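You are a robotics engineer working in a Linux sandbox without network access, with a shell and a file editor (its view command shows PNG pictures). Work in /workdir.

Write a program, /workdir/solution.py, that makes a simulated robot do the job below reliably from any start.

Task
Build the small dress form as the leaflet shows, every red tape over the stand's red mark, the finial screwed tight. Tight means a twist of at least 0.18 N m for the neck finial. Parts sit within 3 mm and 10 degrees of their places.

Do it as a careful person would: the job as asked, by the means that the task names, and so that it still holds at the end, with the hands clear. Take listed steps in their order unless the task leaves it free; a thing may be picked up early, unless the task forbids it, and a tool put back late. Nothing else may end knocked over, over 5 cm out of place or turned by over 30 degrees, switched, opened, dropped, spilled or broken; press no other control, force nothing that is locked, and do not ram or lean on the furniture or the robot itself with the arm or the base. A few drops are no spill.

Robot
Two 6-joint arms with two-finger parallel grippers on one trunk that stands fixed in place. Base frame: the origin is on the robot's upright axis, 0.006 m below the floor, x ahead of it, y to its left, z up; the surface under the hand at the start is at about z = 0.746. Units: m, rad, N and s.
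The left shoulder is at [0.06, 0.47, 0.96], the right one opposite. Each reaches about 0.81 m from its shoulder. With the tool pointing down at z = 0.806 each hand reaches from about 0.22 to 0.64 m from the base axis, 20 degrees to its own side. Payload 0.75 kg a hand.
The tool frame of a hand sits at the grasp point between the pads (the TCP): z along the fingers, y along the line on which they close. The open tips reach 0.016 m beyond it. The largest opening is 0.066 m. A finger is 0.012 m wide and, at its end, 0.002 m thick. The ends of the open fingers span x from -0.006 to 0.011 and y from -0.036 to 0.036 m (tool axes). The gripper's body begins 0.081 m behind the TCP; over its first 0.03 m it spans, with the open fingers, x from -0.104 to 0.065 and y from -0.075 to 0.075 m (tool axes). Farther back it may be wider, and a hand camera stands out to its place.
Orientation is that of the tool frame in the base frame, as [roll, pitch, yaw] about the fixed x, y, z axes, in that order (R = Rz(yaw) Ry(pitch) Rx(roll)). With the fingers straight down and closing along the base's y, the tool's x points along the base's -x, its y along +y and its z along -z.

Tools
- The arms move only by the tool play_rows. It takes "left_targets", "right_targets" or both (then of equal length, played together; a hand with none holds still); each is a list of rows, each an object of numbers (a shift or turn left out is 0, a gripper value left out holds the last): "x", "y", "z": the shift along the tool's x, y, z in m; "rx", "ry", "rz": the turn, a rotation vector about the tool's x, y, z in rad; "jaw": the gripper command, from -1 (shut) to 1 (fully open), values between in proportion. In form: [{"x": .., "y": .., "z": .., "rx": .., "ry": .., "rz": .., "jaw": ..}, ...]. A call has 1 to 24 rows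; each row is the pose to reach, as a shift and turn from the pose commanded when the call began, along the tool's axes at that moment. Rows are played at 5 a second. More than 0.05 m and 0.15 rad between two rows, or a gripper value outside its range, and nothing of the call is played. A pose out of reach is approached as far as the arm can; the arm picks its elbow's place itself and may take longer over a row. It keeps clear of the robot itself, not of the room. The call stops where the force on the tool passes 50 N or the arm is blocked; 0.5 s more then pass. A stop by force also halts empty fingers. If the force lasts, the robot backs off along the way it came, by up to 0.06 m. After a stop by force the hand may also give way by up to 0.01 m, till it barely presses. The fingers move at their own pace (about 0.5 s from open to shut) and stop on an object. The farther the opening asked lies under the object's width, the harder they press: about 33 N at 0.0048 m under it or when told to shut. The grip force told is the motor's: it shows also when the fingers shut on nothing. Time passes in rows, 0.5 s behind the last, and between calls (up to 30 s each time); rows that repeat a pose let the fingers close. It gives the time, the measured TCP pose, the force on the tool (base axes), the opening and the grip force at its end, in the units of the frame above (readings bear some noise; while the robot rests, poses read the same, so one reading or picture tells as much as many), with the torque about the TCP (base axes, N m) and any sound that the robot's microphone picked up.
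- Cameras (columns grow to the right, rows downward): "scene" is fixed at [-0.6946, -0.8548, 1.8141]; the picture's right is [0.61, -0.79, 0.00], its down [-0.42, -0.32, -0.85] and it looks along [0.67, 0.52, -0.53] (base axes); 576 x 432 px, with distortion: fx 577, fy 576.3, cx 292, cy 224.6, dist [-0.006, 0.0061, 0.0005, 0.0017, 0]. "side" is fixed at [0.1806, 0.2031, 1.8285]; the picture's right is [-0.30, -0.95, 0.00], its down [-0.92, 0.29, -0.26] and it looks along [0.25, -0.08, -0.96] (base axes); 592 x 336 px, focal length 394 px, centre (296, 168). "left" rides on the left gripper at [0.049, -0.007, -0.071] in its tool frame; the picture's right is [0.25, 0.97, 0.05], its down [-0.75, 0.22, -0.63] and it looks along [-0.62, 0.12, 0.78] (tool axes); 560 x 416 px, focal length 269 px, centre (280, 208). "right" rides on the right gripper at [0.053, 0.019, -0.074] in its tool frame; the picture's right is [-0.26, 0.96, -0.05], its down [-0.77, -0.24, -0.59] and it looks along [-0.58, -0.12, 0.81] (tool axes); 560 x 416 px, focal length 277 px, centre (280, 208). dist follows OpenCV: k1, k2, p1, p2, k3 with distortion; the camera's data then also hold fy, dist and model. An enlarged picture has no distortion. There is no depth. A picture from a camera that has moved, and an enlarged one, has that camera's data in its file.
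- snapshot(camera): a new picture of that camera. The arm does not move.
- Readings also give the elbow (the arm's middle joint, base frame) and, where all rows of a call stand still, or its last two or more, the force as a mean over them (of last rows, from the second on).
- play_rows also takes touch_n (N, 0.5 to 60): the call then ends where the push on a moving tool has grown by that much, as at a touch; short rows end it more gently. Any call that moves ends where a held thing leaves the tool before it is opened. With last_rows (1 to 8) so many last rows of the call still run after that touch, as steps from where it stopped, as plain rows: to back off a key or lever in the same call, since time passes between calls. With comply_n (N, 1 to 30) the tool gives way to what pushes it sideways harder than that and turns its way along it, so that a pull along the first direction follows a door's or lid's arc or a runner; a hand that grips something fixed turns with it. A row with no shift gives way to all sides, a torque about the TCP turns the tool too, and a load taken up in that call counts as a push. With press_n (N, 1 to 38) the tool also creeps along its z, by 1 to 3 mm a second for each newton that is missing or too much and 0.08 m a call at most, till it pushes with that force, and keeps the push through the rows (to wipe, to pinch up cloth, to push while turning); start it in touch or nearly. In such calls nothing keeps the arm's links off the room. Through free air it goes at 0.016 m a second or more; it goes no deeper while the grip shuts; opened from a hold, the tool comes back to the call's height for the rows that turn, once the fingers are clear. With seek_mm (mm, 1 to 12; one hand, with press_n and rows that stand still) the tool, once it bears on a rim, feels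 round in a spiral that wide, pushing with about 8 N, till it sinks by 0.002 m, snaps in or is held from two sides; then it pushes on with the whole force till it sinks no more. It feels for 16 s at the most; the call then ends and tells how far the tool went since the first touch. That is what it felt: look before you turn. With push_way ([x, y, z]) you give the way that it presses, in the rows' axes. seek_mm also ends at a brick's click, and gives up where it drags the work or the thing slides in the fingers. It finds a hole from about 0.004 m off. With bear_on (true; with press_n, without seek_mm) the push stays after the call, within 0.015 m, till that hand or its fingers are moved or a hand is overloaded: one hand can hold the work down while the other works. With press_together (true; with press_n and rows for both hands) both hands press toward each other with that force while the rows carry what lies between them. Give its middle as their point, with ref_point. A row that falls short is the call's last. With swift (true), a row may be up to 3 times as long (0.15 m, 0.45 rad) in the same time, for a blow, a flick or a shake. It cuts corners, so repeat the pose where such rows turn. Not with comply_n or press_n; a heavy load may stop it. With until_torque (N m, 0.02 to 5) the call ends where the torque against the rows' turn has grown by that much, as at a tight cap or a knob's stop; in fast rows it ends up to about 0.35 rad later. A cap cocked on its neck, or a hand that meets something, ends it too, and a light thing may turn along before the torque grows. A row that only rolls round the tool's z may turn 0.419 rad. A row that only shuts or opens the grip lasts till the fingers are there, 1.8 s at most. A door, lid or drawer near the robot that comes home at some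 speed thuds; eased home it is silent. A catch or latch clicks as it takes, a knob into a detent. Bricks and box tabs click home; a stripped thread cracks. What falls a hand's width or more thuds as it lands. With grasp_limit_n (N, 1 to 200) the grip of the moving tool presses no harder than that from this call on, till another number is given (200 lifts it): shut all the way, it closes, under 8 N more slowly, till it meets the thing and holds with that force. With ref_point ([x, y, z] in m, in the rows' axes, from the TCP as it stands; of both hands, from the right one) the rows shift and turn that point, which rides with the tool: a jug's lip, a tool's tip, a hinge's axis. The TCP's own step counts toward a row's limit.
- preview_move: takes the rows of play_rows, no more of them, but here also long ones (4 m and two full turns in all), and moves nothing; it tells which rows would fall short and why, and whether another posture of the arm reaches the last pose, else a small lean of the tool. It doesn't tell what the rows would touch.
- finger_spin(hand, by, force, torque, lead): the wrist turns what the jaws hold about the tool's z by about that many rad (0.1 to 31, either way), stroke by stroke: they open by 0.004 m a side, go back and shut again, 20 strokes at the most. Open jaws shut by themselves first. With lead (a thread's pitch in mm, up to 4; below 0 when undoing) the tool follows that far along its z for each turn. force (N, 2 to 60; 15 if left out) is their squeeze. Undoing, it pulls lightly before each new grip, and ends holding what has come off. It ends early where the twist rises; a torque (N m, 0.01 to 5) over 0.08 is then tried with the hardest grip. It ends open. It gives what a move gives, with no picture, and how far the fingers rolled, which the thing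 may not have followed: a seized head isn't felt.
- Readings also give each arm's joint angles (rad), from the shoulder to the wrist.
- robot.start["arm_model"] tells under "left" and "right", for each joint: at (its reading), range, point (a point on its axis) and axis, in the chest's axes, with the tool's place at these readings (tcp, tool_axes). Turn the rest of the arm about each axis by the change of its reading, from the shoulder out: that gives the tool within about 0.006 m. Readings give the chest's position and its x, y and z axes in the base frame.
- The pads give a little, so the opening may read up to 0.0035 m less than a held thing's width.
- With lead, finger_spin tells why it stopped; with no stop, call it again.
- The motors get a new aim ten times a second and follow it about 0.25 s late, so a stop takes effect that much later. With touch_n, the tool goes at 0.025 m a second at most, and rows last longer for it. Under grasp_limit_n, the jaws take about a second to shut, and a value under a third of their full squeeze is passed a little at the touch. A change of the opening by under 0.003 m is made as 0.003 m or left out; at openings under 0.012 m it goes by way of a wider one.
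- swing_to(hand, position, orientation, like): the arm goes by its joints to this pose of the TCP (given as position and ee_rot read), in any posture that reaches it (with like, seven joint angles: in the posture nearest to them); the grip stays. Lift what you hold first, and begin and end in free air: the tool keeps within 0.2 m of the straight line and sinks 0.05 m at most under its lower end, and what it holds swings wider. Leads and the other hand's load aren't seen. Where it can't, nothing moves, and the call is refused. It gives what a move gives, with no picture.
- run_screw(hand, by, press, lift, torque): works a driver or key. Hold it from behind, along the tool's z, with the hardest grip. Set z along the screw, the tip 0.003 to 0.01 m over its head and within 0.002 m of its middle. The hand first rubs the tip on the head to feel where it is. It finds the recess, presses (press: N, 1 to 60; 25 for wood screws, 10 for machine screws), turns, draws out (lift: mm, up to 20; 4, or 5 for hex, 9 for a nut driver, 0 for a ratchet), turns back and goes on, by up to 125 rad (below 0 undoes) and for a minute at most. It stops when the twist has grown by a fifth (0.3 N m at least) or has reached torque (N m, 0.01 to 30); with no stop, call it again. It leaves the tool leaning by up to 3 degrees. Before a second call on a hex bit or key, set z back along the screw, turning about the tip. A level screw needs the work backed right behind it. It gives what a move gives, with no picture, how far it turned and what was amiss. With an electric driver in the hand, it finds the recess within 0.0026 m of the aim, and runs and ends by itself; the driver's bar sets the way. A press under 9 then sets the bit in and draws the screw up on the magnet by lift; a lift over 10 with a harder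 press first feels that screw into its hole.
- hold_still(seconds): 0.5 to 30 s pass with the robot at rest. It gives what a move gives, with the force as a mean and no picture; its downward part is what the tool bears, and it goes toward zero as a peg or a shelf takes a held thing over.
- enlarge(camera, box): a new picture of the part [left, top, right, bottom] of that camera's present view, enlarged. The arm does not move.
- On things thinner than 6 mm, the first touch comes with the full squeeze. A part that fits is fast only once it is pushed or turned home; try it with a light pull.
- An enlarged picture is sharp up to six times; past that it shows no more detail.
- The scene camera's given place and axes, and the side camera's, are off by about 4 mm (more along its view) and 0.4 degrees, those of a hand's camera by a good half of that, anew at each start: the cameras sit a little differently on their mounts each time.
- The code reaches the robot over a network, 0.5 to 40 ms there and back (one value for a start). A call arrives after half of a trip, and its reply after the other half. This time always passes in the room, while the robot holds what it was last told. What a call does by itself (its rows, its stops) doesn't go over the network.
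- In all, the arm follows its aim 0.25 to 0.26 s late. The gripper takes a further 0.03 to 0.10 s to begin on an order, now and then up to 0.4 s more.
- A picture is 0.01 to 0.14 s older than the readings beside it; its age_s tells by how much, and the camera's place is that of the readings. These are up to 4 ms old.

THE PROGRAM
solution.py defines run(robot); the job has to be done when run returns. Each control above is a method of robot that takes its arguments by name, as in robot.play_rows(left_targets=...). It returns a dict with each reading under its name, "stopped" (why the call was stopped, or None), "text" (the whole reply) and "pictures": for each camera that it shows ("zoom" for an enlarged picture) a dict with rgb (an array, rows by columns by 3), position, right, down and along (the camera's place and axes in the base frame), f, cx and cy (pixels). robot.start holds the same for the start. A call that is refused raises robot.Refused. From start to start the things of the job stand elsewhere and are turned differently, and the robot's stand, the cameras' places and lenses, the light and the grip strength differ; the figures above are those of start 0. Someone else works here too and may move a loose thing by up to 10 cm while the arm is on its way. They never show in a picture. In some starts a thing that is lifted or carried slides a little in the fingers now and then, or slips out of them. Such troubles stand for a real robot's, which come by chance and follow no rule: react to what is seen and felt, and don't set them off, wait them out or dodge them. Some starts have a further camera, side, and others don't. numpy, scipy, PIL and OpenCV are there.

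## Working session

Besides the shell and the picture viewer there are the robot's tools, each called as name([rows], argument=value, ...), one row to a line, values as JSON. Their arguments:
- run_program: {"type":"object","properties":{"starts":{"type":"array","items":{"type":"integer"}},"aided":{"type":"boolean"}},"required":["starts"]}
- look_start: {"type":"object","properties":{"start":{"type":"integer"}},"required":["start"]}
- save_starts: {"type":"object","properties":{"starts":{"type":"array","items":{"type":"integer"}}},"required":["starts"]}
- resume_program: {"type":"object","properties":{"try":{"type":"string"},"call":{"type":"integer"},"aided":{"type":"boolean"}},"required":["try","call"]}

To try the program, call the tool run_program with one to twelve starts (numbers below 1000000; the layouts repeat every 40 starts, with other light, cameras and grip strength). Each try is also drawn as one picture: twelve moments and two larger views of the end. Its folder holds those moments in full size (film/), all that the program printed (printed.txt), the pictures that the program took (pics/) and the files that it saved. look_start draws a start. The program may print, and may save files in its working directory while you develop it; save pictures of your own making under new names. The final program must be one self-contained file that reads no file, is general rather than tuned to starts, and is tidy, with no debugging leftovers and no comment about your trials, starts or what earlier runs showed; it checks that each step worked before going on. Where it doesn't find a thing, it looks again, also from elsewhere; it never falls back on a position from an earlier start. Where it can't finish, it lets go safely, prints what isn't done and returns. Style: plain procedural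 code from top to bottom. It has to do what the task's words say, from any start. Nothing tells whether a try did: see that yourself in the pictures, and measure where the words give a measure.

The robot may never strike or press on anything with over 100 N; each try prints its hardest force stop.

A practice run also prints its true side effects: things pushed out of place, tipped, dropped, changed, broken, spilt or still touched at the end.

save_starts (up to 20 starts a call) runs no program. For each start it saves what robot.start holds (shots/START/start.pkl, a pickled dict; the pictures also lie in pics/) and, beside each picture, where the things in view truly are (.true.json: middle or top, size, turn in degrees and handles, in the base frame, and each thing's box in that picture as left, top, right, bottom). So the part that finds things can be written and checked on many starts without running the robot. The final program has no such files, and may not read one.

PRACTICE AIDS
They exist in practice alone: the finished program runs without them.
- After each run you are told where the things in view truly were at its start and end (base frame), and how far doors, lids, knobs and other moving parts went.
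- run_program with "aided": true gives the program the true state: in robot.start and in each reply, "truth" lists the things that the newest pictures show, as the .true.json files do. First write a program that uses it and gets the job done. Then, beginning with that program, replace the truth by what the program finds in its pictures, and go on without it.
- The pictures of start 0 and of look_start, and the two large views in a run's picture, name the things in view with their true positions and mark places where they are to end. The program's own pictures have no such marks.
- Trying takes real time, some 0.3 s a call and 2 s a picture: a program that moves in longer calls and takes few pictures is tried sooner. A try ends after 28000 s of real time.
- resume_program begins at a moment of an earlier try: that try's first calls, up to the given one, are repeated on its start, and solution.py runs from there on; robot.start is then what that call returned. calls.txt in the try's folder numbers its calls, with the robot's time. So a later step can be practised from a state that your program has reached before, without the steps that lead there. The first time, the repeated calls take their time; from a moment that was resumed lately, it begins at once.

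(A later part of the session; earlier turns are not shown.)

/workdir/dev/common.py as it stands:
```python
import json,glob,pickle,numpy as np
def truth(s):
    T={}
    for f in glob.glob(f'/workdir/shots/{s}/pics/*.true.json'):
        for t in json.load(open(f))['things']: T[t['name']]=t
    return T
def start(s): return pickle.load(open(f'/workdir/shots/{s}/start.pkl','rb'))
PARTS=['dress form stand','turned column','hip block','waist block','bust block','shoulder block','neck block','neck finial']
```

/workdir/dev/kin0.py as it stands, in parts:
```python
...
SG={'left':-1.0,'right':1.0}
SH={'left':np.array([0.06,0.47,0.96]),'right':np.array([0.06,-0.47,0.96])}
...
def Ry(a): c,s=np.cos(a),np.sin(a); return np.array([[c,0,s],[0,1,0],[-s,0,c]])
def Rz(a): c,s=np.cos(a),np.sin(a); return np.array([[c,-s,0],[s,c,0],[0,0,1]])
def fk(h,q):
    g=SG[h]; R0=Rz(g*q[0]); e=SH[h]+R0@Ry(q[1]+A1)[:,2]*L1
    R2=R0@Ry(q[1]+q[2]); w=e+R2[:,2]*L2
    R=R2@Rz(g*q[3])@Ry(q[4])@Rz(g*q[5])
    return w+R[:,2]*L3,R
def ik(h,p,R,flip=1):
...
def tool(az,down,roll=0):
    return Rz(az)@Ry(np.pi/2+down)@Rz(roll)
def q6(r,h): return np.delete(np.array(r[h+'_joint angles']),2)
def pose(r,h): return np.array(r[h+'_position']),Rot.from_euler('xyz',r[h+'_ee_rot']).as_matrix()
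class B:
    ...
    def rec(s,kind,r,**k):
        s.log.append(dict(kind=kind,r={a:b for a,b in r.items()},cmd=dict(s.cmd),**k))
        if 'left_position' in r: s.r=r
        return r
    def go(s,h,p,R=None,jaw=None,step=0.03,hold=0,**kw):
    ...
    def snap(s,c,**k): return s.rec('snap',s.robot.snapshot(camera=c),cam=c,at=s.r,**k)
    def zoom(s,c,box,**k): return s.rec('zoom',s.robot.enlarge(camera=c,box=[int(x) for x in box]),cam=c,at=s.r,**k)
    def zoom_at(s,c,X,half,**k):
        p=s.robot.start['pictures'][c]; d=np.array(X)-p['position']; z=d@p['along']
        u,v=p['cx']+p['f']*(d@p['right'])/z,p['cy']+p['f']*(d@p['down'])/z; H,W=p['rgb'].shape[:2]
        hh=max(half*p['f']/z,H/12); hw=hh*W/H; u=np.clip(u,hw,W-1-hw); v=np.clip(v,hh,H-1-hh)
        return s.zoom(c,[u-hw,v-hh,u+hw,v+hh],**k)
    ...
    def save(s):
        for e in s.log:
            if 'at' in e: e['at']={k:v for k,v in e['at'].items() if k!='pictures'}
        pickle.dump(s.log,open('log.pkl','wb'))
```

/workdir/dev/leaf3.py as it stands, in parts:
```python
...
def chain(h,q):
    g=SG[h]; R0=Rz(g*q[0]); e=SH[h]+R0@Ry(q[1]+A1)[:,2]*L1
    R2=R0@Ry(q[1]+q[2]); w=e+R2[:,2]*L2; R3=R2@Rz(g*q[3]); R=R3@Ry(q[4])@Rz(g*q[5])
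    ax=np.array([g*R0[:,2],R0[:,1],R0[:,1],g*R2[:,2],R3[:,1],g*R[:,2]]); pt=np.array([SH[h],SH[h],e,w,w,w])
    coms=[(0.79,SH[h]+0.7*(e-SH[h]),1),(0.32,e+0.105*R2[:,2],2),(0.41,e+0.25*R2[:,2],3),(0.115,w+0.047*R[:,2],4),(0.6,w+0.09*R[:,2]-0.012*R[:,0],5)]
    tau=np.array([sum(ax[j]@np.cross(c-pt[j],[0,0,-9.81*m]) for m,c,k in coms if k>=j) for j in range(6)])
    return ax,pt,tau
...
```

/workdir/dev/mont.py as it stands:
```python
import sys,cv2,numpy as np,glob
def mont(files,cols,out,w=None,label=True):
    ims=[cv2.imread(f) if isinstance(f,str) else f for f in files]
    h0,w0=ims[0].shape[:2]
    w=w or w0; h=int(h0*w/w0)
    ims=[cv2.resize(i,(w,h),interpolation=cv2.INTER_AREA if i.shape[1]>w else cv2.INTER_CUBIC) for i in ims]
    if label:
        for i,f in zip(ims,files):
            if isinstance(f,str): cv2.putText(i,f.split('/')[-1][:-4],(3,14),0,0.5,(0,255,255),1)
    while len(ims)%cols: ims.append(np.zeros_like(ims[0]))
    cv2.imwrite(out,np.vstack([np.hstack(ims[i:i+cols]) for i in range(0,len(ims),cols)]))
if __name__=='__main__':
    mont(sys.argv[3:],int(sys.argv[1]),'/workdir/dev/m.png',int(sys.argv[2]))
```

```bash
cd /workdir; cat $(ls -d runs/*_start18 | tail -1)/o.txt | tr -s ' '
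```

```text
arrive [0. 0. 0.] [ 0.8 36.4 -2.7 6.1 1.4 -1.8] [ 1.3 -3. -16.7]
same [0. 0. 0.] [ 1. 34.4 -0.2 5.5 1.2 -1. ] [ 0.9 -2.5 -16.7]
same [0. 0. 0.] [ 1. 34.4 -0.2 5.5 1.2 -1. ] [ 0.9 -2.5 -16.7]
tiny [0. 0. 0.] [ 1. 34.6 -0. 5.2 1.1 -0.6] [ 0.9 -2.5 -16.8]
tiny [-0.1 0.1 -0.1] [ 1. 34.6 -0. 5.2 1.1 -0.6] [ 0.9 -2.5 -16.8]
tiny [-0.2 0.2 -0.2] [ 1. 34.6 -0. 5.2 1.1 -0.6] [ 0.9 -2.5 -16.8]
tiny [-0.4 0.3 -0.3] [ 1. 34.6 -0. 5.2 1.1 -0.6] [ 0.9 -2.5 -16.8]
tiny [-0.5 0.4 -0.4] [ 1. 34.6 -0. 5.2 1.1 -0.6] [ 0.9 -2.5 -16.8]
tiny [-0.6 0.4 -0.5] [ 1. 34.6 -0. 5.2 1.1 -0.6] [ 0.9 -2.5 -16.8]
tiny [-0.7 0.5 -0.7] [ 1. 34.6 -0. 5.2 1.1 -0.6] [ 0.9 -2.5 -16.8]
tiny [-0.8 0.6 -0.8] [ 1. 34.6 -0. 5.2 1.1 -0.6] [ 0.9 -2.5 -16.8]
alt [0. 0. 0.] [ 1. 34.6 -0. 5.2 1.1 -0.6] [ 0.9 -2.5 -16.8]
alt [-0.7 0.5 -0.7] [ 1. 34.6 -0. 5.2 1.1 -0.6] [ 0.9 -2.5 -16.8]
alt [0. 0. 0.] [ 1. 34.6 -0. 5.2 1.1 -0.6] [ 0.9 -2.5 -16.8]
alt [-0.7 0.5 -0.7] [ 1. 34.6 -0. 5.2 1.1 -0.6] [ 0.9 -2.5 -16.8]
alt [0. 0. 0.] [ 0.1 34.7 0.5 4.4 1.6 1.1] [ 1.2 -2. -17. ]
alt [-0.7 0.5 -0.7] [ 0.1 34.7 0.5 4.4 1.6 1.1] [ 1.2 -2. -17. ]
alt [0. 0. 0.] [ 0.1 34.7 0.5 4.4 1.6 1.1] [ 1.2 -2. -17. ]
alt [-0.7 0.5 -0.7] [ 0.1 34.7 0.5 4.4 1.6 1.1] [ 1.2 -2. -17. ]
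j0 [ 1. -0. 0.] [ 0.1 34.7 0.5 4.4 1.6 1.1] [ 1.2 -2. -17. ]
j0 [2. 0. 0.] [-0.7 33.9 1.5 4.9 -1.1 0.4] [ 1.2 -2. -17. ]
j0 [3. 0. 0.] [-0.7 33.9 1.5 4.9 -1.1 0.4] [ 1.2 -2. -17. ]
j0 [ 4. -0. 0.] [ 1. 34.4 0.8 4.7 0.4 1.4] [ 0.8 -2.5 -17. ]
j0 [ 5. -0. 0.] [ 4.2 34.3 1.2 2.7 1.6 5. ] [ -0.1 -3.3 -16.9]
j0 [ 6. -0. 0.] [ 4.2 34.3 1.2 2.7 1.6 5. ] [ -0.1 -3.3 -16.9]
j0 [ 7. -0. 0.] [ 4.5 33.5 2. 5.9 -0.3 -5.1] [ -0.6 -3.6 -17.1]
j0 [ 8. -0. 0.] [ 6.6 34.2 0.7 6.2 0.9 -5. ] [ -1.1 -4.4 -17. ]
j0 [ 9. -0. 0.] [ 7.6 34.1 0.7 6. 1.7 -4.2] [ -1.4 -4.6 -17. ]
j0 [10. -0. 0.] [10.2 35.2 -0.9 7.8 3.2 -4.3] [ -2.1 -5.6 -17.1]
j0 [11. -0. 0.] [10.2 35.2 -0.9 7.8 3.2 -4.3] [ -2.1 -5.6 -17.1]
j0 [12. -0. 0.] [10.2 35.2 -0.9 7.8 3.2 -4.3] [ -2.1 -5.6 -17.1]
j2 [12. -0. -3.] [10.2 34.5 0.7 5.1 4. -3. ] [ -2.1 -5.1 -17.1]
j2 [12. -0. -6.] [ 8.5 31.9 0.6 8. -1.6 -8.8] [ -2. -5.5 -16. ]
j2 [12. -0. -9.] [ 8.1 30.9 2.5 12. -2.8 -8.7] [ -2.5 -5.2 -16.7]
j2 [ 12. -0. -12.] [ 8.4 31. 2.4 15. -2.6 -12.6] [ -2.8 -5.3 -17. ]
j2 [ 12. -0. -15.] [ 9.4 30.5 1.2 2.9 -0.8 2.9] [ -2. -5.4 -15.1]
j2 [ 12. -0. -18.] [ 8.9 30. 1.6 3.5 -2.6 0.8] [ -2. -5.5 -15. ]
j2 [ 12. -0. -21.] [ 9.2 29.2 -5.2 8.7 -2.4 -8.2] [ -1.7 -6.8 -12.5]
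j2 [ 12. -0. -24.] [ 8.7 29.8 -14.7 16.4 0.2 -14.6] [-0.9 -7.9 -9.9]
j2 [ 12. -0. -27.] [ 8. 29.4 -17. 15.6 -2.1 -13.7] [-0.4 -8.5 -8.6]
j2 [ 12. -0. -30.] [ 9.5 30.4 -23.3 16.3 0. -12.2] [-0.1 -9.8 -6.7]
j2 [ 12. -0. -33.] [ 8.2 28.9 -23.8 16. -2. -15. ] [ 0.3 -9.7 -5.7]
j2 [ 12. -0. -36.] [ 9.1 29.7 -25.4 14.5 0.8 -10.3] [ 0.4 -9.8 -5.4]
j1 [ 12. 3. -36.] [ 9.1 29.8 -28.6 14.6 1.7 -11. ] [ 0.8 -10.2 -4.2]
j1 [ 12. 6. -36.] [ 9.2 29.8 -28.7 11.7 1.9 -10. ] [ 1. -10.2 -3.8]
j1 [ 12. 9. -36.] [ 7.5 29.4 -29. 8.5 -0.3 -4.4] [ 1.8 -10. -3.1]
j1 [ 12. 12. -36.] [ 8.2 29.3 -27.6 14.7 -0.5 -13.6] [ 0.9 -10.1 -4.3]
j1 [ 12. 15. -36.] [ 7.5 28.7 -27. 13. -4.7 -12.2] [ 1.1 -10.5 -3.9]
j1 [ 12. 18. -36.] [ 10.2 29.9 -29.9 5.5 0.9 -1.5] [ 1.3 -10.9 -2.7]
j1 [ 12. 21. -36.] [ 10. 29.5 -29.7 3. -0.5 3. ] [ 1.5 -11. -2.3]
j1 [ 12. 24. -36.] [ 10.3 29.9 -30.4 9.4 -0.4 -4.6] [ 1. -11.3 -2.9]
j1 [ 12. 27. -36.] [ 10.5 29.7 -28.6 8.5 -3.1 -2.4] [ 0.7 -11.6 -3.3]
j1 [ 12. 30. -36.] [ 9.7 31. -29. 10.2 -1.8 -4.1] [ 1. -11.2 -4. ]
j1 [ 12. 33. -36.] [ 10.2 36.4 -29.1 8.8 -1.4 -3.2] [ 1.2 -11.7 -6.4]
j1 [ 12. 36. -36.] [ 10.2 37.9 -29.9 4.8 -0.9 2.5] [ 1.7 -11.8 -6.4]
j1 [ 12. 39. -36.] [ 9.6 38.8 -28.3 5.3 -1.6 0.8] [ 1.7 -11.5 -7.5]
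j1 [ 12. 42. -36.] [ 10.5 42.6 -28.8 -1.6 -0.3 9.6] [ 2.2 -11.9 -8.4]
j1 [ 12. 45. -36.] [ 9.5 43.2 -28.9 -0.9 -5.4 6. ] [ 2.4 -12.6 -8.6]
```

```bash
cd /workdir/dev; cat > sag2.py <<'E'
from leaf3 import *
import cv2
im=np.full((900,1500,3),255,np.uint8)
for k,f in enumerate(['008_start18','006_start1','006_start8','006_start24']):
    log=pickle.load(open(f'../runs/{f}/log.pkl','rb')); rows=[]; prev=None; sw=False
    for e in log:
        if e['kind'] not in('go','swing','hold'): continue
        sw|=e['kind']=='swing'
        q=q6(e['r'],'left'); qc=ik('left',*e['cmd']['left'])
        if qc is None or not sw: continue
        ax,pt,tau=chain('left',q); p=pose(e['r'],'left')[0]
        tq=np.cross(ax,p-pt)@e['r']['left_ft_force']+ax@e['r']['left_torque']
        if prev is not None: rows.append((q,qc,q-prev[0],qc-prev[1],tau,tq))
        prev=(q,qc)
    A=np.array(rows)
    for j in range(6):
        y=(A[:,1,j]-A[:,0,j])*1000; M=np.c_[A[:,5,j],A[:,4,j],np.ones(len(y))]; x=np.linalg.lstsq(M,y,rcond=1e-6)[0]
        print(f,j,'e~tq,tau,1',x,(M@x-y).std().round(2),y.std().round(2))
        if k<3 and j<3:
            for a,b,t in zip(A[:,2,j]*1000,y,A[:,4,j]):
                cv2.circle(im,(int(250+500*j+np.clip(a*5,-230,230)),int(120+300*k-b*4)),2,(int(255-30*t),0,int(30*t)),-1)
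            for v in range(-40,30,10): cv2.line(im,(500*j+20,120+300*k-v*4),(500*j+480,120+300*k-v*4),(200,200,200) if v else (0,0,0))
cv2.imwrite('m.png',im)
E
python3 sag2.py
```

```text
008_start18 0 e~tq,tau,1 [-2.34  0.    1.25] 3.35 3.51
008_start18 1 e~tq,tau,1 [-11.13  -2.88  -4.34] 13.25 15.56
008_start18 2 e~tq,tau,1 [-4.29 -0.28 -3.53] 5.27 7.35
008_start18 3 e~tq,tau,1 [ -8.01 -19.6   -2.64] 4.85 7.01
008_start18 4 e~tq,tau,1 [ 0.03 -5.18 -0.43] 4.22 4.27
008_start18 5 e~tq,tau,1 [ -12.36 -384.02    4.11] 6.67 6.71
006_start1 0 e~tq,tau,1 [-0.97  0.   -0.01] 3.79 3.85
006_start1 1 e~tq,tau,1 [ -9.71   3.22 -32.59] 13.23 15.47
006_start1 2 e~tq,tau,1 [-5.44 -3.77  6.43] 4.93 9.1
006_start1 3 e~tq,tau,1 [ -0.19 -15.42   0.97] 5.9 7.74
006_start1 4 e~tq,tau,1 [ 1.43 -4.5  -0.47] 4.51 4.81
006_start1 5 e~tq,tau,1 [-33.4   -5.4    1.76] 6.24 6.32
006_start8 0 e~tq,tau,1 [-2.01  0.   -0.42] 3.29 3.47
006_start8 1 e~tq,tau,1 [-13.14   4.6  -42.21] 11.99 16.57
006_start8 2 e~tq,tau,1 [-4.84 -4.72 11.16] 4.58 7.31
006_start8 3 e~tq,tau,1 [ -0.92 -16.89   1.74] 6.03 7.83
006_start8 4 e~tq,tau,1 [  1.28 -12.34   0.73] 4.95 5.55
006_start8 5 e~tq,tau,1 [-16.45  16.78  -0.2 ] 5.49 5.54
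006_start24 0 e~tq,tau,1 [-2.37  0.    0.18] 3.23 3.49
006_start24 1 e~tq,tau,1 [ -5.01   0.84 -19.91] 14.34 14.89
006_start24 2 e~tq,tau,1 [-5.52 -2.33  1.77] 5.29 9.97
006_start24 3 e~tq,tau,1 [  1.34 -14.7    0.26] 4.83 6.6
006_start24 4 e~tq,tau,1 [ 1.54 -7.76  0.19] 4.62 5.09
006_start24 5 e~tq,tau,1 [-10.96 -39.93   1.22] 4.01 4.23
```

View /workdir/dev/m.png

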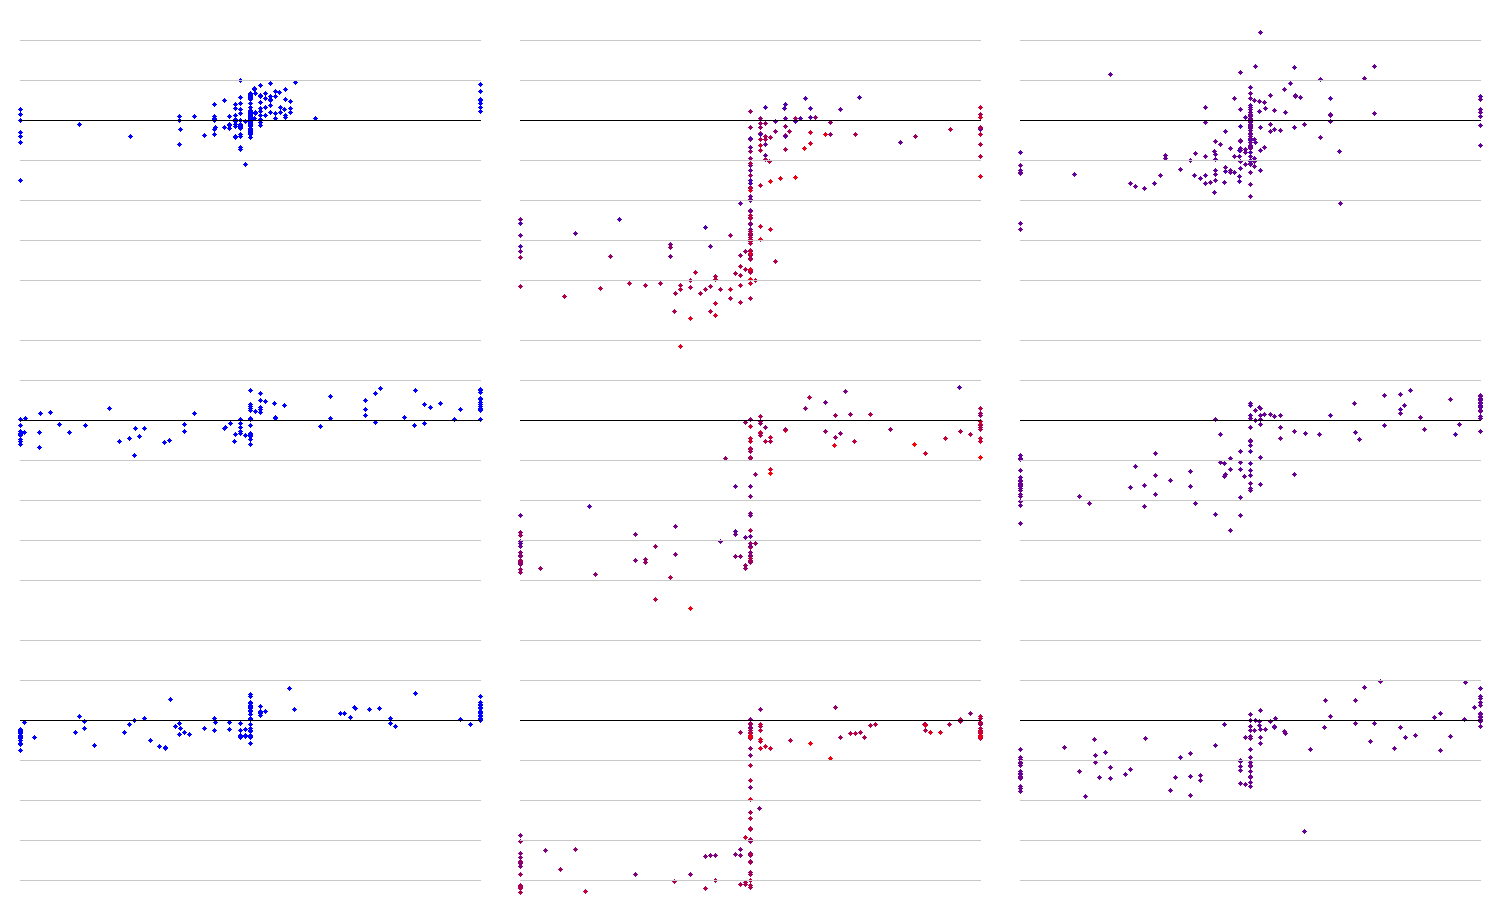

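```bash
cd /workdir
cat dev/kin0.py - > solution.py <<'E'
def run(robot):
    b=B(robot)
    def jgo(h,q):
        q0=ik(h,*b.cmd[h]); n=int(np.ceil(np.abs(q-q0).sum()/0.09))+1
        P=[fk(h,q0+(q-q0)*i/n) for i in range(1,n+1)]; P+=[P[-1]]*2
        for i in range(0,len(P),24):
            pc,Rc=b.cmd[h]
            rows=[dict(zip(('x','y','z','rx','ry','rz'),map(float,np.r_[Rc.T@(a-pc),Rot.from_matrix(Rc.T@c).as_rotvec()]))) for a,c in P[i:i+24]]
            r=robot.play_rows(**{h+'_targets':rows}); b.cmd[h]=P[i:i+24][-1]; b.rec('go',r,h=h)
            if any('reach' in k for k in r): print('REACH')
    try:
        T={t['name']:t for t in robot.start['truth']}
        N=['dress form stand','turned column','hip block','waist block','bust block','shoulder block','neck block','neck finial']
        for h in SG:
            p=b.cmd[h][0].copy(); p[2]=1.08; d=p-SH[h]; az=np.arctan2(d[1],d[0])
            for l in np.arange(0,0.8,0.05):
                R=Rz(az)@Ry(-l)@Rz(-az)@b.cmd[h][1]; q=ik(h,p,R)
                if q is not None and q[2]>0.6: break
            b.go(h,p,R)
        home=np.array([-0.2,-0.6,1.8,0,1.7,0])
        for h in SG: jgo(h,home)
        for c in ('scene','side'):
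            if c not in robot.start['pictures']: continue
            b.snap(c,what='fixed')
            for n in N:
                t=T[n]
                if 'stand' in n:
                    b.zoom_at(c,t['centre'][:2]+[t['foot_top_z'][1]-0.02],0.02,what='tip'); b.zoom_at(c,t['centre'][:2]+[t['foot_top_z'][0]+0.01],0.07,what=n)
                else: b.zoom_at(c,t['centre'],0.05,what=n)
        for h in SG:
            g=-SG[h]
            for x,y,az,dn in [(0.24,0.30,0,90),(0.47,0.30,0,90),(0.42,0.42,-90,90),(0.40,0.15,-45,85),(0.38,0.16,80,100)]:
                q=ik(h,np.array([x,g*y,1.08]),tool(np.radians(g*az),np.radians(dn)))
                jgo(h,q); p=b.snap(h,what='survey')['pictures'][h]
                for n in N:
                    X=np.array(T[n]['centre'])
                    if 'stand' in n: X[2]=T[n]['foot_top_z'][0]
                    d=X-p['position']; z=d@p['along']; u,v=p['cx']+p['f']*(d@p['right'])/z,p['cy']+p['f']*(d@p['down'])/z
                    if z>0 and 30<u<530 and 20<v<190:
                        hh=max(35,(T[n]['size'][0]/2+0.03)*p['f']/z); hw=hh*560/416; u=np.clip(u,hw,559-hw); v=np.clip(v,hh,415-hh)
                        b.zoom(h,[u-hw,v-hh,u+hw,v+hh],what=n)
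            jgo(h,home)
    finally: b.save()
E
cd dev; python3 -c "
from kin0 import *
for x,y,az,dn in [(0.24,0.30,0,90),(0.47,0.30,0,90),(0.42,0.42,-90,90),(0.40,0.15,-45,85),(0.38,0.16,80,100)]:
    print(ik('left',np.array([x,y,1.08]),tool(np.radians(az),np.radians(dn))))
print(fk('left',np.array([-0.2,-0.6,1.8,0,1.7,0])))"
```

```text
[ 7.56834506e-01 -3.66316258e-01  1.87615974e+00 -8.42435757e-17
  1.63174918e+00  7.56834506e-01]
[ 3.93058019e-01  3.10779653e-01  1.08484952e+00 -4.76347465e-17
  1.74596348e+00  3.93058019e-01]
[ 1.38006024e-01  1.54156429e-02  1.48648081e+00  1.21588808e-16
  1.63969620e+00 -1.43279030e+00]
[ 0.7539316   0.33397335  1.05232358  0.00275507  1.66807187 -0.03107932]
[0.70222973 0.24196374 1.19619715 0.15073945 1.61437624 2.11179542]
(array([0.26301669, 0.51115352, 1.15603212]), array([[-0.95160365, -0.19866933,  0.23448027],
       [-0.19289961,  0.98006658,  0.0475315 ],
       [-0.23924933,  0.        , -0.97095817]]))
```

run_program(starts=[3,9,10,17,23,31], aided=true)

```text
start 3: the program ran to its end; ended at 123 s after 88 calls; force stops 0; side effects: none; picture: runs/009_start3/film.png
truly, at the start (base frame, m): dress form stand middle [0.278, 0.078, 0.86], turned 74.0 degrees; turned column middle [0.309, 0.298, 0.755], turned 16.0 degrees; hip block middle [0.24, 0.326, 0.755], turned 41.0 degrees; waist block middle [0.321, 0.445, 0.753], turned 75.0 degrees; bust block middle [0.271, -0.266, 0.751], turned 158.0 degrees; shoulder block middle [0.52, -0.03, 0.748], turned -147.0 degrees; neck block middle [0.377, 0.016, 0.741], turned 131.0 degrees; neck finial middle [0.35, 0.252, 0.746], turned -107.0 degrees; dress form leaflet middle [0.553, 0.361, 0.858], turned -83.0 degrees
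truly, at the end (base frame, m): dress form stand middle [0.278, 0.078, 0.86], turned 74.0 degrees; turned column middle [0.309, 0.298, 0.755], turned 16.0 degrees; hip block middle [0.24, 0.326, 0.755], turned 41.0 degrees; waist block middle [0.321, 0.445, 0.753], turned 75.0 degrees; bust block middle [0.271, -0.266, 0.751], turned 158.0 degrees; shoulder block middle [0.52, -0.03, 0.748], turned -147.0 degrees; neck block middle [0.377, 0.016, 0.741], turned 131.0 degrees; neck finial middle [0.35, 0.252, 0.746], turned -107.0 degrees; floss box middle [0.307, -0.534, 0.741], turned 19.0 degrees; needle box middle [0.453, -0.503, 0.748], turned 30.0 degrees
truly, parts that move: pink mailer left inner wall turns from 90 (shut) to 0 (open) degrees: 0 at the start, 0 to 0 on the way, 0 at the end; pink mailer left wall top turns from 90 (shut) to 0 (open) degrees: 0 at the start, 0 to 0 on the way, 0 at the end; pink mailer left outer wall turns from 90 (shut) to 0 (open) degrees: -0 at the start, -0 to -0 on the way, -0 at the end; pink mailer left back ear turns from 90 (shut) to 0 (open) degrees: 0 at the start, 0 to 0 on the way, 0 at the end

start 9: the program ran to its end; ended at 123 s after 86 calls; force stops 0; side effects: none; picture: runs/009_start9/film.png
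truly, at the start (base frame, m): dress form stand middle [0.517, 0.113, 0.861], turned 95.0 degrees; turned column middle [0.733, 0.185, 0.754], turned -1.0 degrees; hip block middle [0.301, -0.148, 0.754], turned 78.0 degrees; waist block middle [0.512, -0.083, 0.752], turned -6.0 degrees; bust block middle [0.548, 0.31, 0.75], turned -109.0 degrees; shoulder block middle [0.639, -0.142, 0.748], turned -12.0 degrees; neck block middle [0.622, -0.223, 0.74], turned -6.0 degrees; neck finial middle [0.399, -0.015, 0.745], turned -36.0 degrees; grey thread cone middle [0.698, 0.301, 0.792], turned -49.0 degrees
truly, at the end (base frame, m): dress form stand middle [0.517, 0.113, 0.861], turned 95.0 degrees; turned column middle [0.733, 0.185, 0.754], turned -1.0 degrees; hip block middle [0.301, -0.148, 0.754], turned 78.0 degrees; waist block middle [0.512, -0.083, 0.752], turned -6.0 degrees; bust block middle [0.548, 0.31, 0.75], turned -109.0 degrees; shoulder block middle [0.639, -0.142, 0.748], turned -12.0 degrees; neck block middle [0.622, -0.223, 0.74], turned -6.0 degrees; neck finial middle [0.399, -0.015, 0.745], turned -36.0 degrees; needle box middle [0.18, -0.504, 0.739], turned -59.0 degrees; pink mailer left inner wall middle [0.127, -0.547, 0.732], turned to 0.0 degrees (shut 90.0, open 0.0)
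truly, parts that move: pink mailer left inner wall turns from 90 (shut) to 0 (open) degrees: 0 at the start, 0 to 0 on the way, 0 at the end

start 10: the program ran to its end; ended at 115 s after 83 calls; force stops 0; side effects: none; picture: runs/009_start10/film.png
truly, at the start (base frame, m): dress form stand middle [0.334, 0.181, 0.865], turned 43.0 degrees; turned column middle [0.192, 0.107, 0.764], turned 21.0 degrees; hip block middle [0.611, -0.144, 0.764], turned -127.0 degrees; waist block middle [0.363, 0.071, 0.762], turned -9.0 degrees; bust block middle [0.525, -0.039, 0.761], turned -160.0 degrees; shoulder block middle [0.288, 0.37, 0.758], turned 71.0 degrees; neck block middle [0.535, 0.154, 0.751], turned -146.0 degrees; neck finial middle [0.207, 0.221, 0.756], turned -58.0 degrees; floss box middle [0.598, -0.434, 0.752], turned 10.0 degrees; dress form leaflet middle [0.464, 0.469, 0.877], turned -56.0 degrees
truly, at the end (base frame, m): dress form stand middle [0.334, 0.181, 0.865], turned 43.0 degrees; turned column middle [0.192, 0.107, 0.764], turned 21.0 degrees; hip block middle [0.611, -0.144, 0.764], turned -127.0 degrees; waist block middle [0.363, 0.071, 0.762], turned -9.0 degrees; bust block middle [0.525, -0.039, 0.761], turned -160.0 degrees; shoulder block middle [0.288, 0.37, 0.758], turned 71.0 degrees; neck block middle [0.535, 0.154, 0.751], turned -146.0 degrees; neck finial middle [0.207, 0.221, 0.756], turned -58.0 degrees; dress form leaflet middle [0.464, 0.469, 0.877], turned -56.0 degrees

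start 17: the program ran to its end; ended at 122 s after 89 calls; force stops 0; side effects: none; picture: runs/009_start17/film.png
truly, at the start (base frame, m): dress form stand middle [0.382, 0.007, 0.871], turned 26.0 degrees; turned column middle [0.488, -0.102, 0.761], turned 58.0 degrees; hip block middle [0.502, -0.201, 0.761], turned 9.0 degrees; waist block middle [0.528, 0.12, 0.759], turned -98.0 degrees; bust block middle [0.258, -0.262, 0.757], turned -82.0 degrees; shoulder block middle [0.314, 0.276, 0.755], turned -76.0 degrees; neck block middle [0.361, -0.183, 0.747], turned 78.0 degrees; neck finial middle [0.272, -0.132, 0.752], turned 0.0 degrees; grey thread cone middle [0.569, -0.368, 0.797], turned -171.0 degrees; dress form leaflet middle [0.687, 0.198, 0.876], turned -97.0 degrees; pencil cup middle [0.671, -0.208, 0.784], turned -167.0 degrees
truly, at the end (base frame, m): dress form stand middle [0.382, 0.007, 0.871], turned 26.0 degrees; turned column middle [0.488, -0.102, 0.761], turned 58.0 degrees; hip block middle [0.502, -0.201, 0.761], turned 9.0 degrees; waist block middle [0.528, 0.12, 0.759], turned -98.0 degrees; bust block middle [0.258, -0.262, 0.757], turned -82.0 degrees; shoulder block middle [0.314, 0.276, 0.755], turned -76.0 degrees; neck block middle [0.361, -0.183, 0.747], turned 78.0 degrees; neck finial middle [0.272, -0.132, 0.752], turned 0.0 degrees; floss box middle [0.201, -0.622, 0.745], turned -63.0 degrees; needle box middle [0.327, -0.636, 0.745], turned 38.0 degrees

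start 23: the program ran to its end; ended at 121 s after 86 calls; force stops 0; side effects: none; picture: runs/009_start23/film.png
truly, at the start (base frame, m): dress form stand middle [0.519, -0.013, 0.881], turned 55.0 degrees; turned column middle [0.359, -0.007, 0.771], turned -44.0 degrees; hip block middle [0.456, -0.252, 0.771], turned 17.0 degrees; waist block middle [0.497, 0.286, 0.769], turned -180.0 degrees; bust block middle [0.283, 0.203, 0.768], turned -173.0 degrees; shoulder block middle [0.565, -0.145, 0.765], turned 138.0 degrees; neck block middle [0.398, 0.078, 0.758], turned -73.0 degrees; neck finial middle [0.475, 0.354, 0.762], turned 71.0 degrees
truly, at the end (base frame, m): dress form stand middle [0.519, -0.013, 0.881], turned 55.0 degrees; turned column middle [0.359, -0.007, 0.771], turned -44.0 degrees; hip block middle [0.456, -0.252, 0.771], turned 17.0 degrees; waist block middle [0.497, 0.286, 0.769], turned -180.0 degrees; bust block middle [0.283, 0.203, 0.768], turned -173.0 degrees; shoulder block middle [0.565, -0.145, 0.765], turned 138.0 degrees; neck block middle [0.398, 0.078, 0.758], turned -73.0 degrees; neck finial middle [0.475, 0.354, 0.762], turned 71.0 degrees; floss box middle [0.436, -0.524, 0.757], turned 14.0 degrees
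truly, parts that move: pink mailer left inner wall turns from 90 (shut) to 0 (open) degrees: 0 at the start, 0 to 0 on the way, 0 at the end; pink mailer left wall top turns from 90 (shut) to 0 (open) degrees: 0 at the start, 0 to 0 on the way, 0 at the end

start 31: the program ran to its end; ended at 124 s after 88 calls; force stops 0; side effects: none; picture: runs/009_start31/film.png
truly, at the start (base frame, m): dress form stand middle [0.372, 0.092, 0.877], turned 176.0 degrees; turned column middle [0.534, 0.227, 0.772], turned -74.0 degrees; hip block middle [0.388, 0.268, 0.772], turned 83.0 degrees; waist block middle [0.499, -0.243, 0.77], turned 152.0 degrees; bust block middle [0.501, -0.047, 0.769], turned -5.0 degrees; shoulder block middle [0.482, 0.047, 0.766], turned 78.0 degrees; neck block middle [0.224, -0.261, 0.759], turned -40.0 degrees; neck finial middle [0.348, -0.107, 0.763], turned 180.0 degrees; dress form leaflet middle [0.691, 0.191, 0.884], turned -101.0 degrees; black thread cone middle [0.661, -0.258, 0.81], turned -7.0 degrees
truly, at the end (base frame, m): dress form stand middle [0.372, 0.092, 0.877], turned 176.0 degrees; turned column middle [0.534, 0.227, 0.772], turned -74.0 degrees; hip block middle [0.388, 0.268, 0.772], turned 83.0 degrees; waist block middle [0.499, -0.243, 0.77], turned 152.0 degrees; bust block middle [0.501, -0.047, 0.769], turned -5.0 degrees; shoulder block middle [0.482, 0.047, 0.766], turned 78.0 degrees; neck block middle [0.224, -0.261, 0.759], turned -40.0 degrees; neck finial middle [0.348, -0.107, 0.763], turned 180.0 degrees; floss box middle [0.193, -0.651, 0.772], turned 43.0 degrees; needle box middle [0.339, -0.657, 0.766], turned -3.0 degrees
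```

```bash
cd /workdir/dev; cat >> common.py <<'E'
def pics(run):
    out=[]
    for e in pickle.load(open(f'/workdir/runs/{run}/log.pkl','rb')):
        if e['kind'] in('snap','zoom'):
            p=list(e['r']['pictures'].values())[0]; p.update(what=e.get('what'),cam=e['cam'],at=e['at']); out.append(p)
    return out
E
python3 -c "
from common import *
from mont import mont
ims=[]
for s in (3,9,10,17,23,31):
    P=[p for p in pics(f'009_start{s}') if p['what']=='survey']
    ims+=[P[i]['rgb'][:,:,::-1] for i in (0,2,6,7,8)]
mont(ims,5,'m.png',340)
"
```

```text
(no output)
```

View /workdir/dev/m.png

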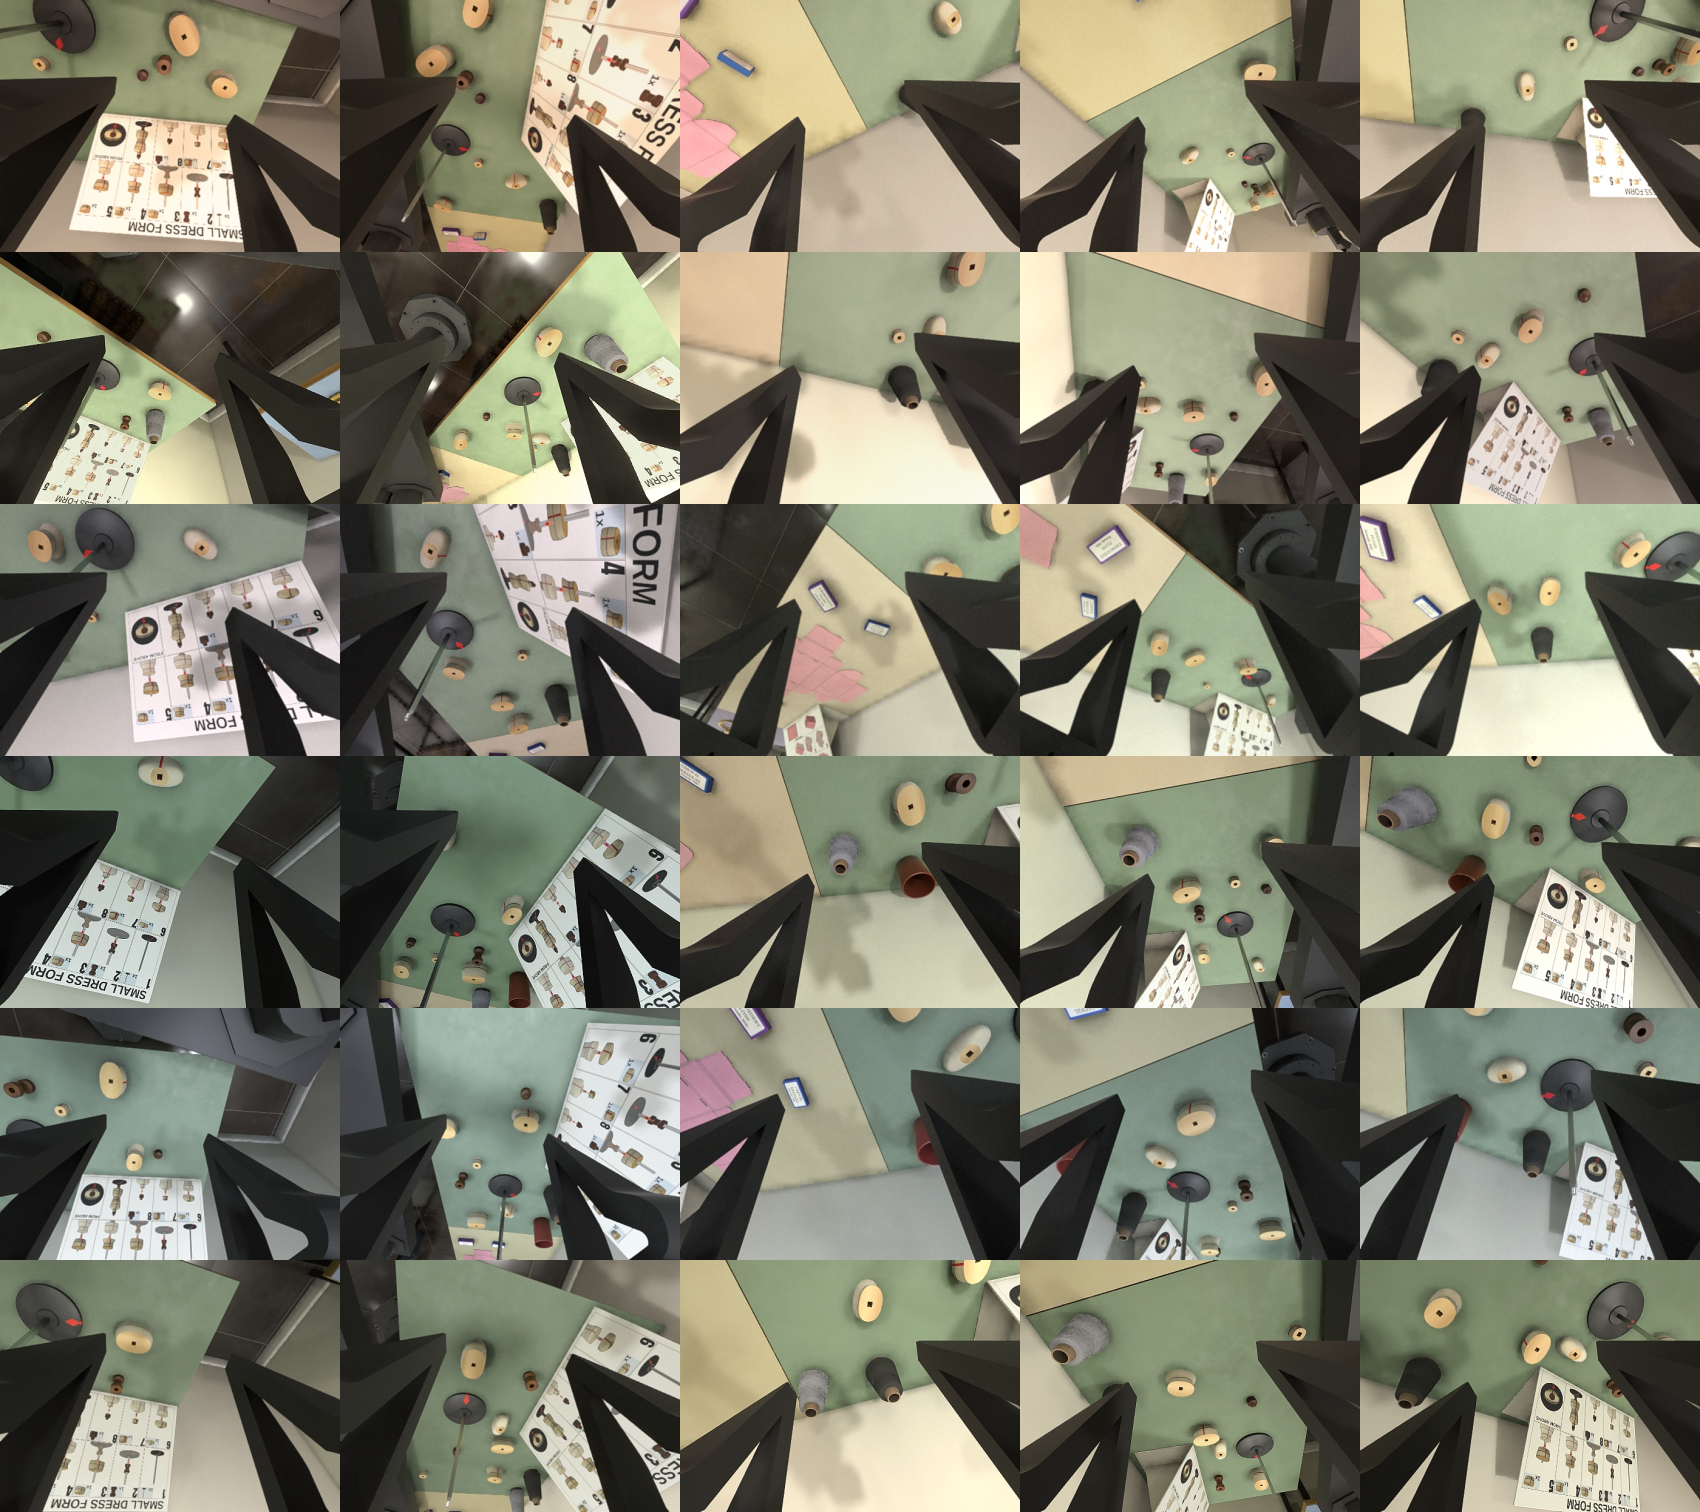

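```bash
cd /workdir/dev; python3 -c "
from common import *
from mont import mont
import cv2
ims={n:[] for n in PARTS}
for s in (3,9,10,17,23,31):
    T=truth(s)
    for p in pics(f'009_start{s}'):
        if p['what'] in PARTS and p['cam']=='scene':
            d=np.array(T[p['what']]['centre'])-p['position']; z=d@p['along']; u,v=p['cx']+p['f']*(d@p['right'])/z,p['cy']+p['f']*(d@p['down'])/z
            h=(max(T[p['what']]['size'])/2+0.015)*p['f']/z
            ims[p['what']].append(cv2.resize(cv2.getRectSubPix(p['rgb'][:,:,::-1].copy(),(int(2*h),int(2*h)),(u,v)),(260,260),interpolation=cv2.INTER_CUBIC))
mont(sum([ims[n][1:] for n in ('turned column','bust block','shoulder block','neck finial')],[]),5,'m.png')
S=[]
for s in range(40):
    T=truth(s); k=T[PARTS[0]]['size'][2]/0.25
    S.append([np.array(T[n]['size'])/k for n in PARTS])
print(np.round(np.mean(S,0)*1000,2),np.round(np.std(S,0)*1000,2).max(1))
"
```

```text
[[120.12 120.12 250.  ]
 [ 32.03  32.03  45.08]
 [ 81.99  53.5   45.08]
 [ 72.25  48.62  41.02]
 [ 74.    51.9   38.08]
 [ 80.1   46.72  33.07]
 [ 29.96  27.57  19.03]
 [ 25.11  25.11  28.02]] [0.32 0.33 0.35 0.28 0.3  0.31 0.3  0.29]
```

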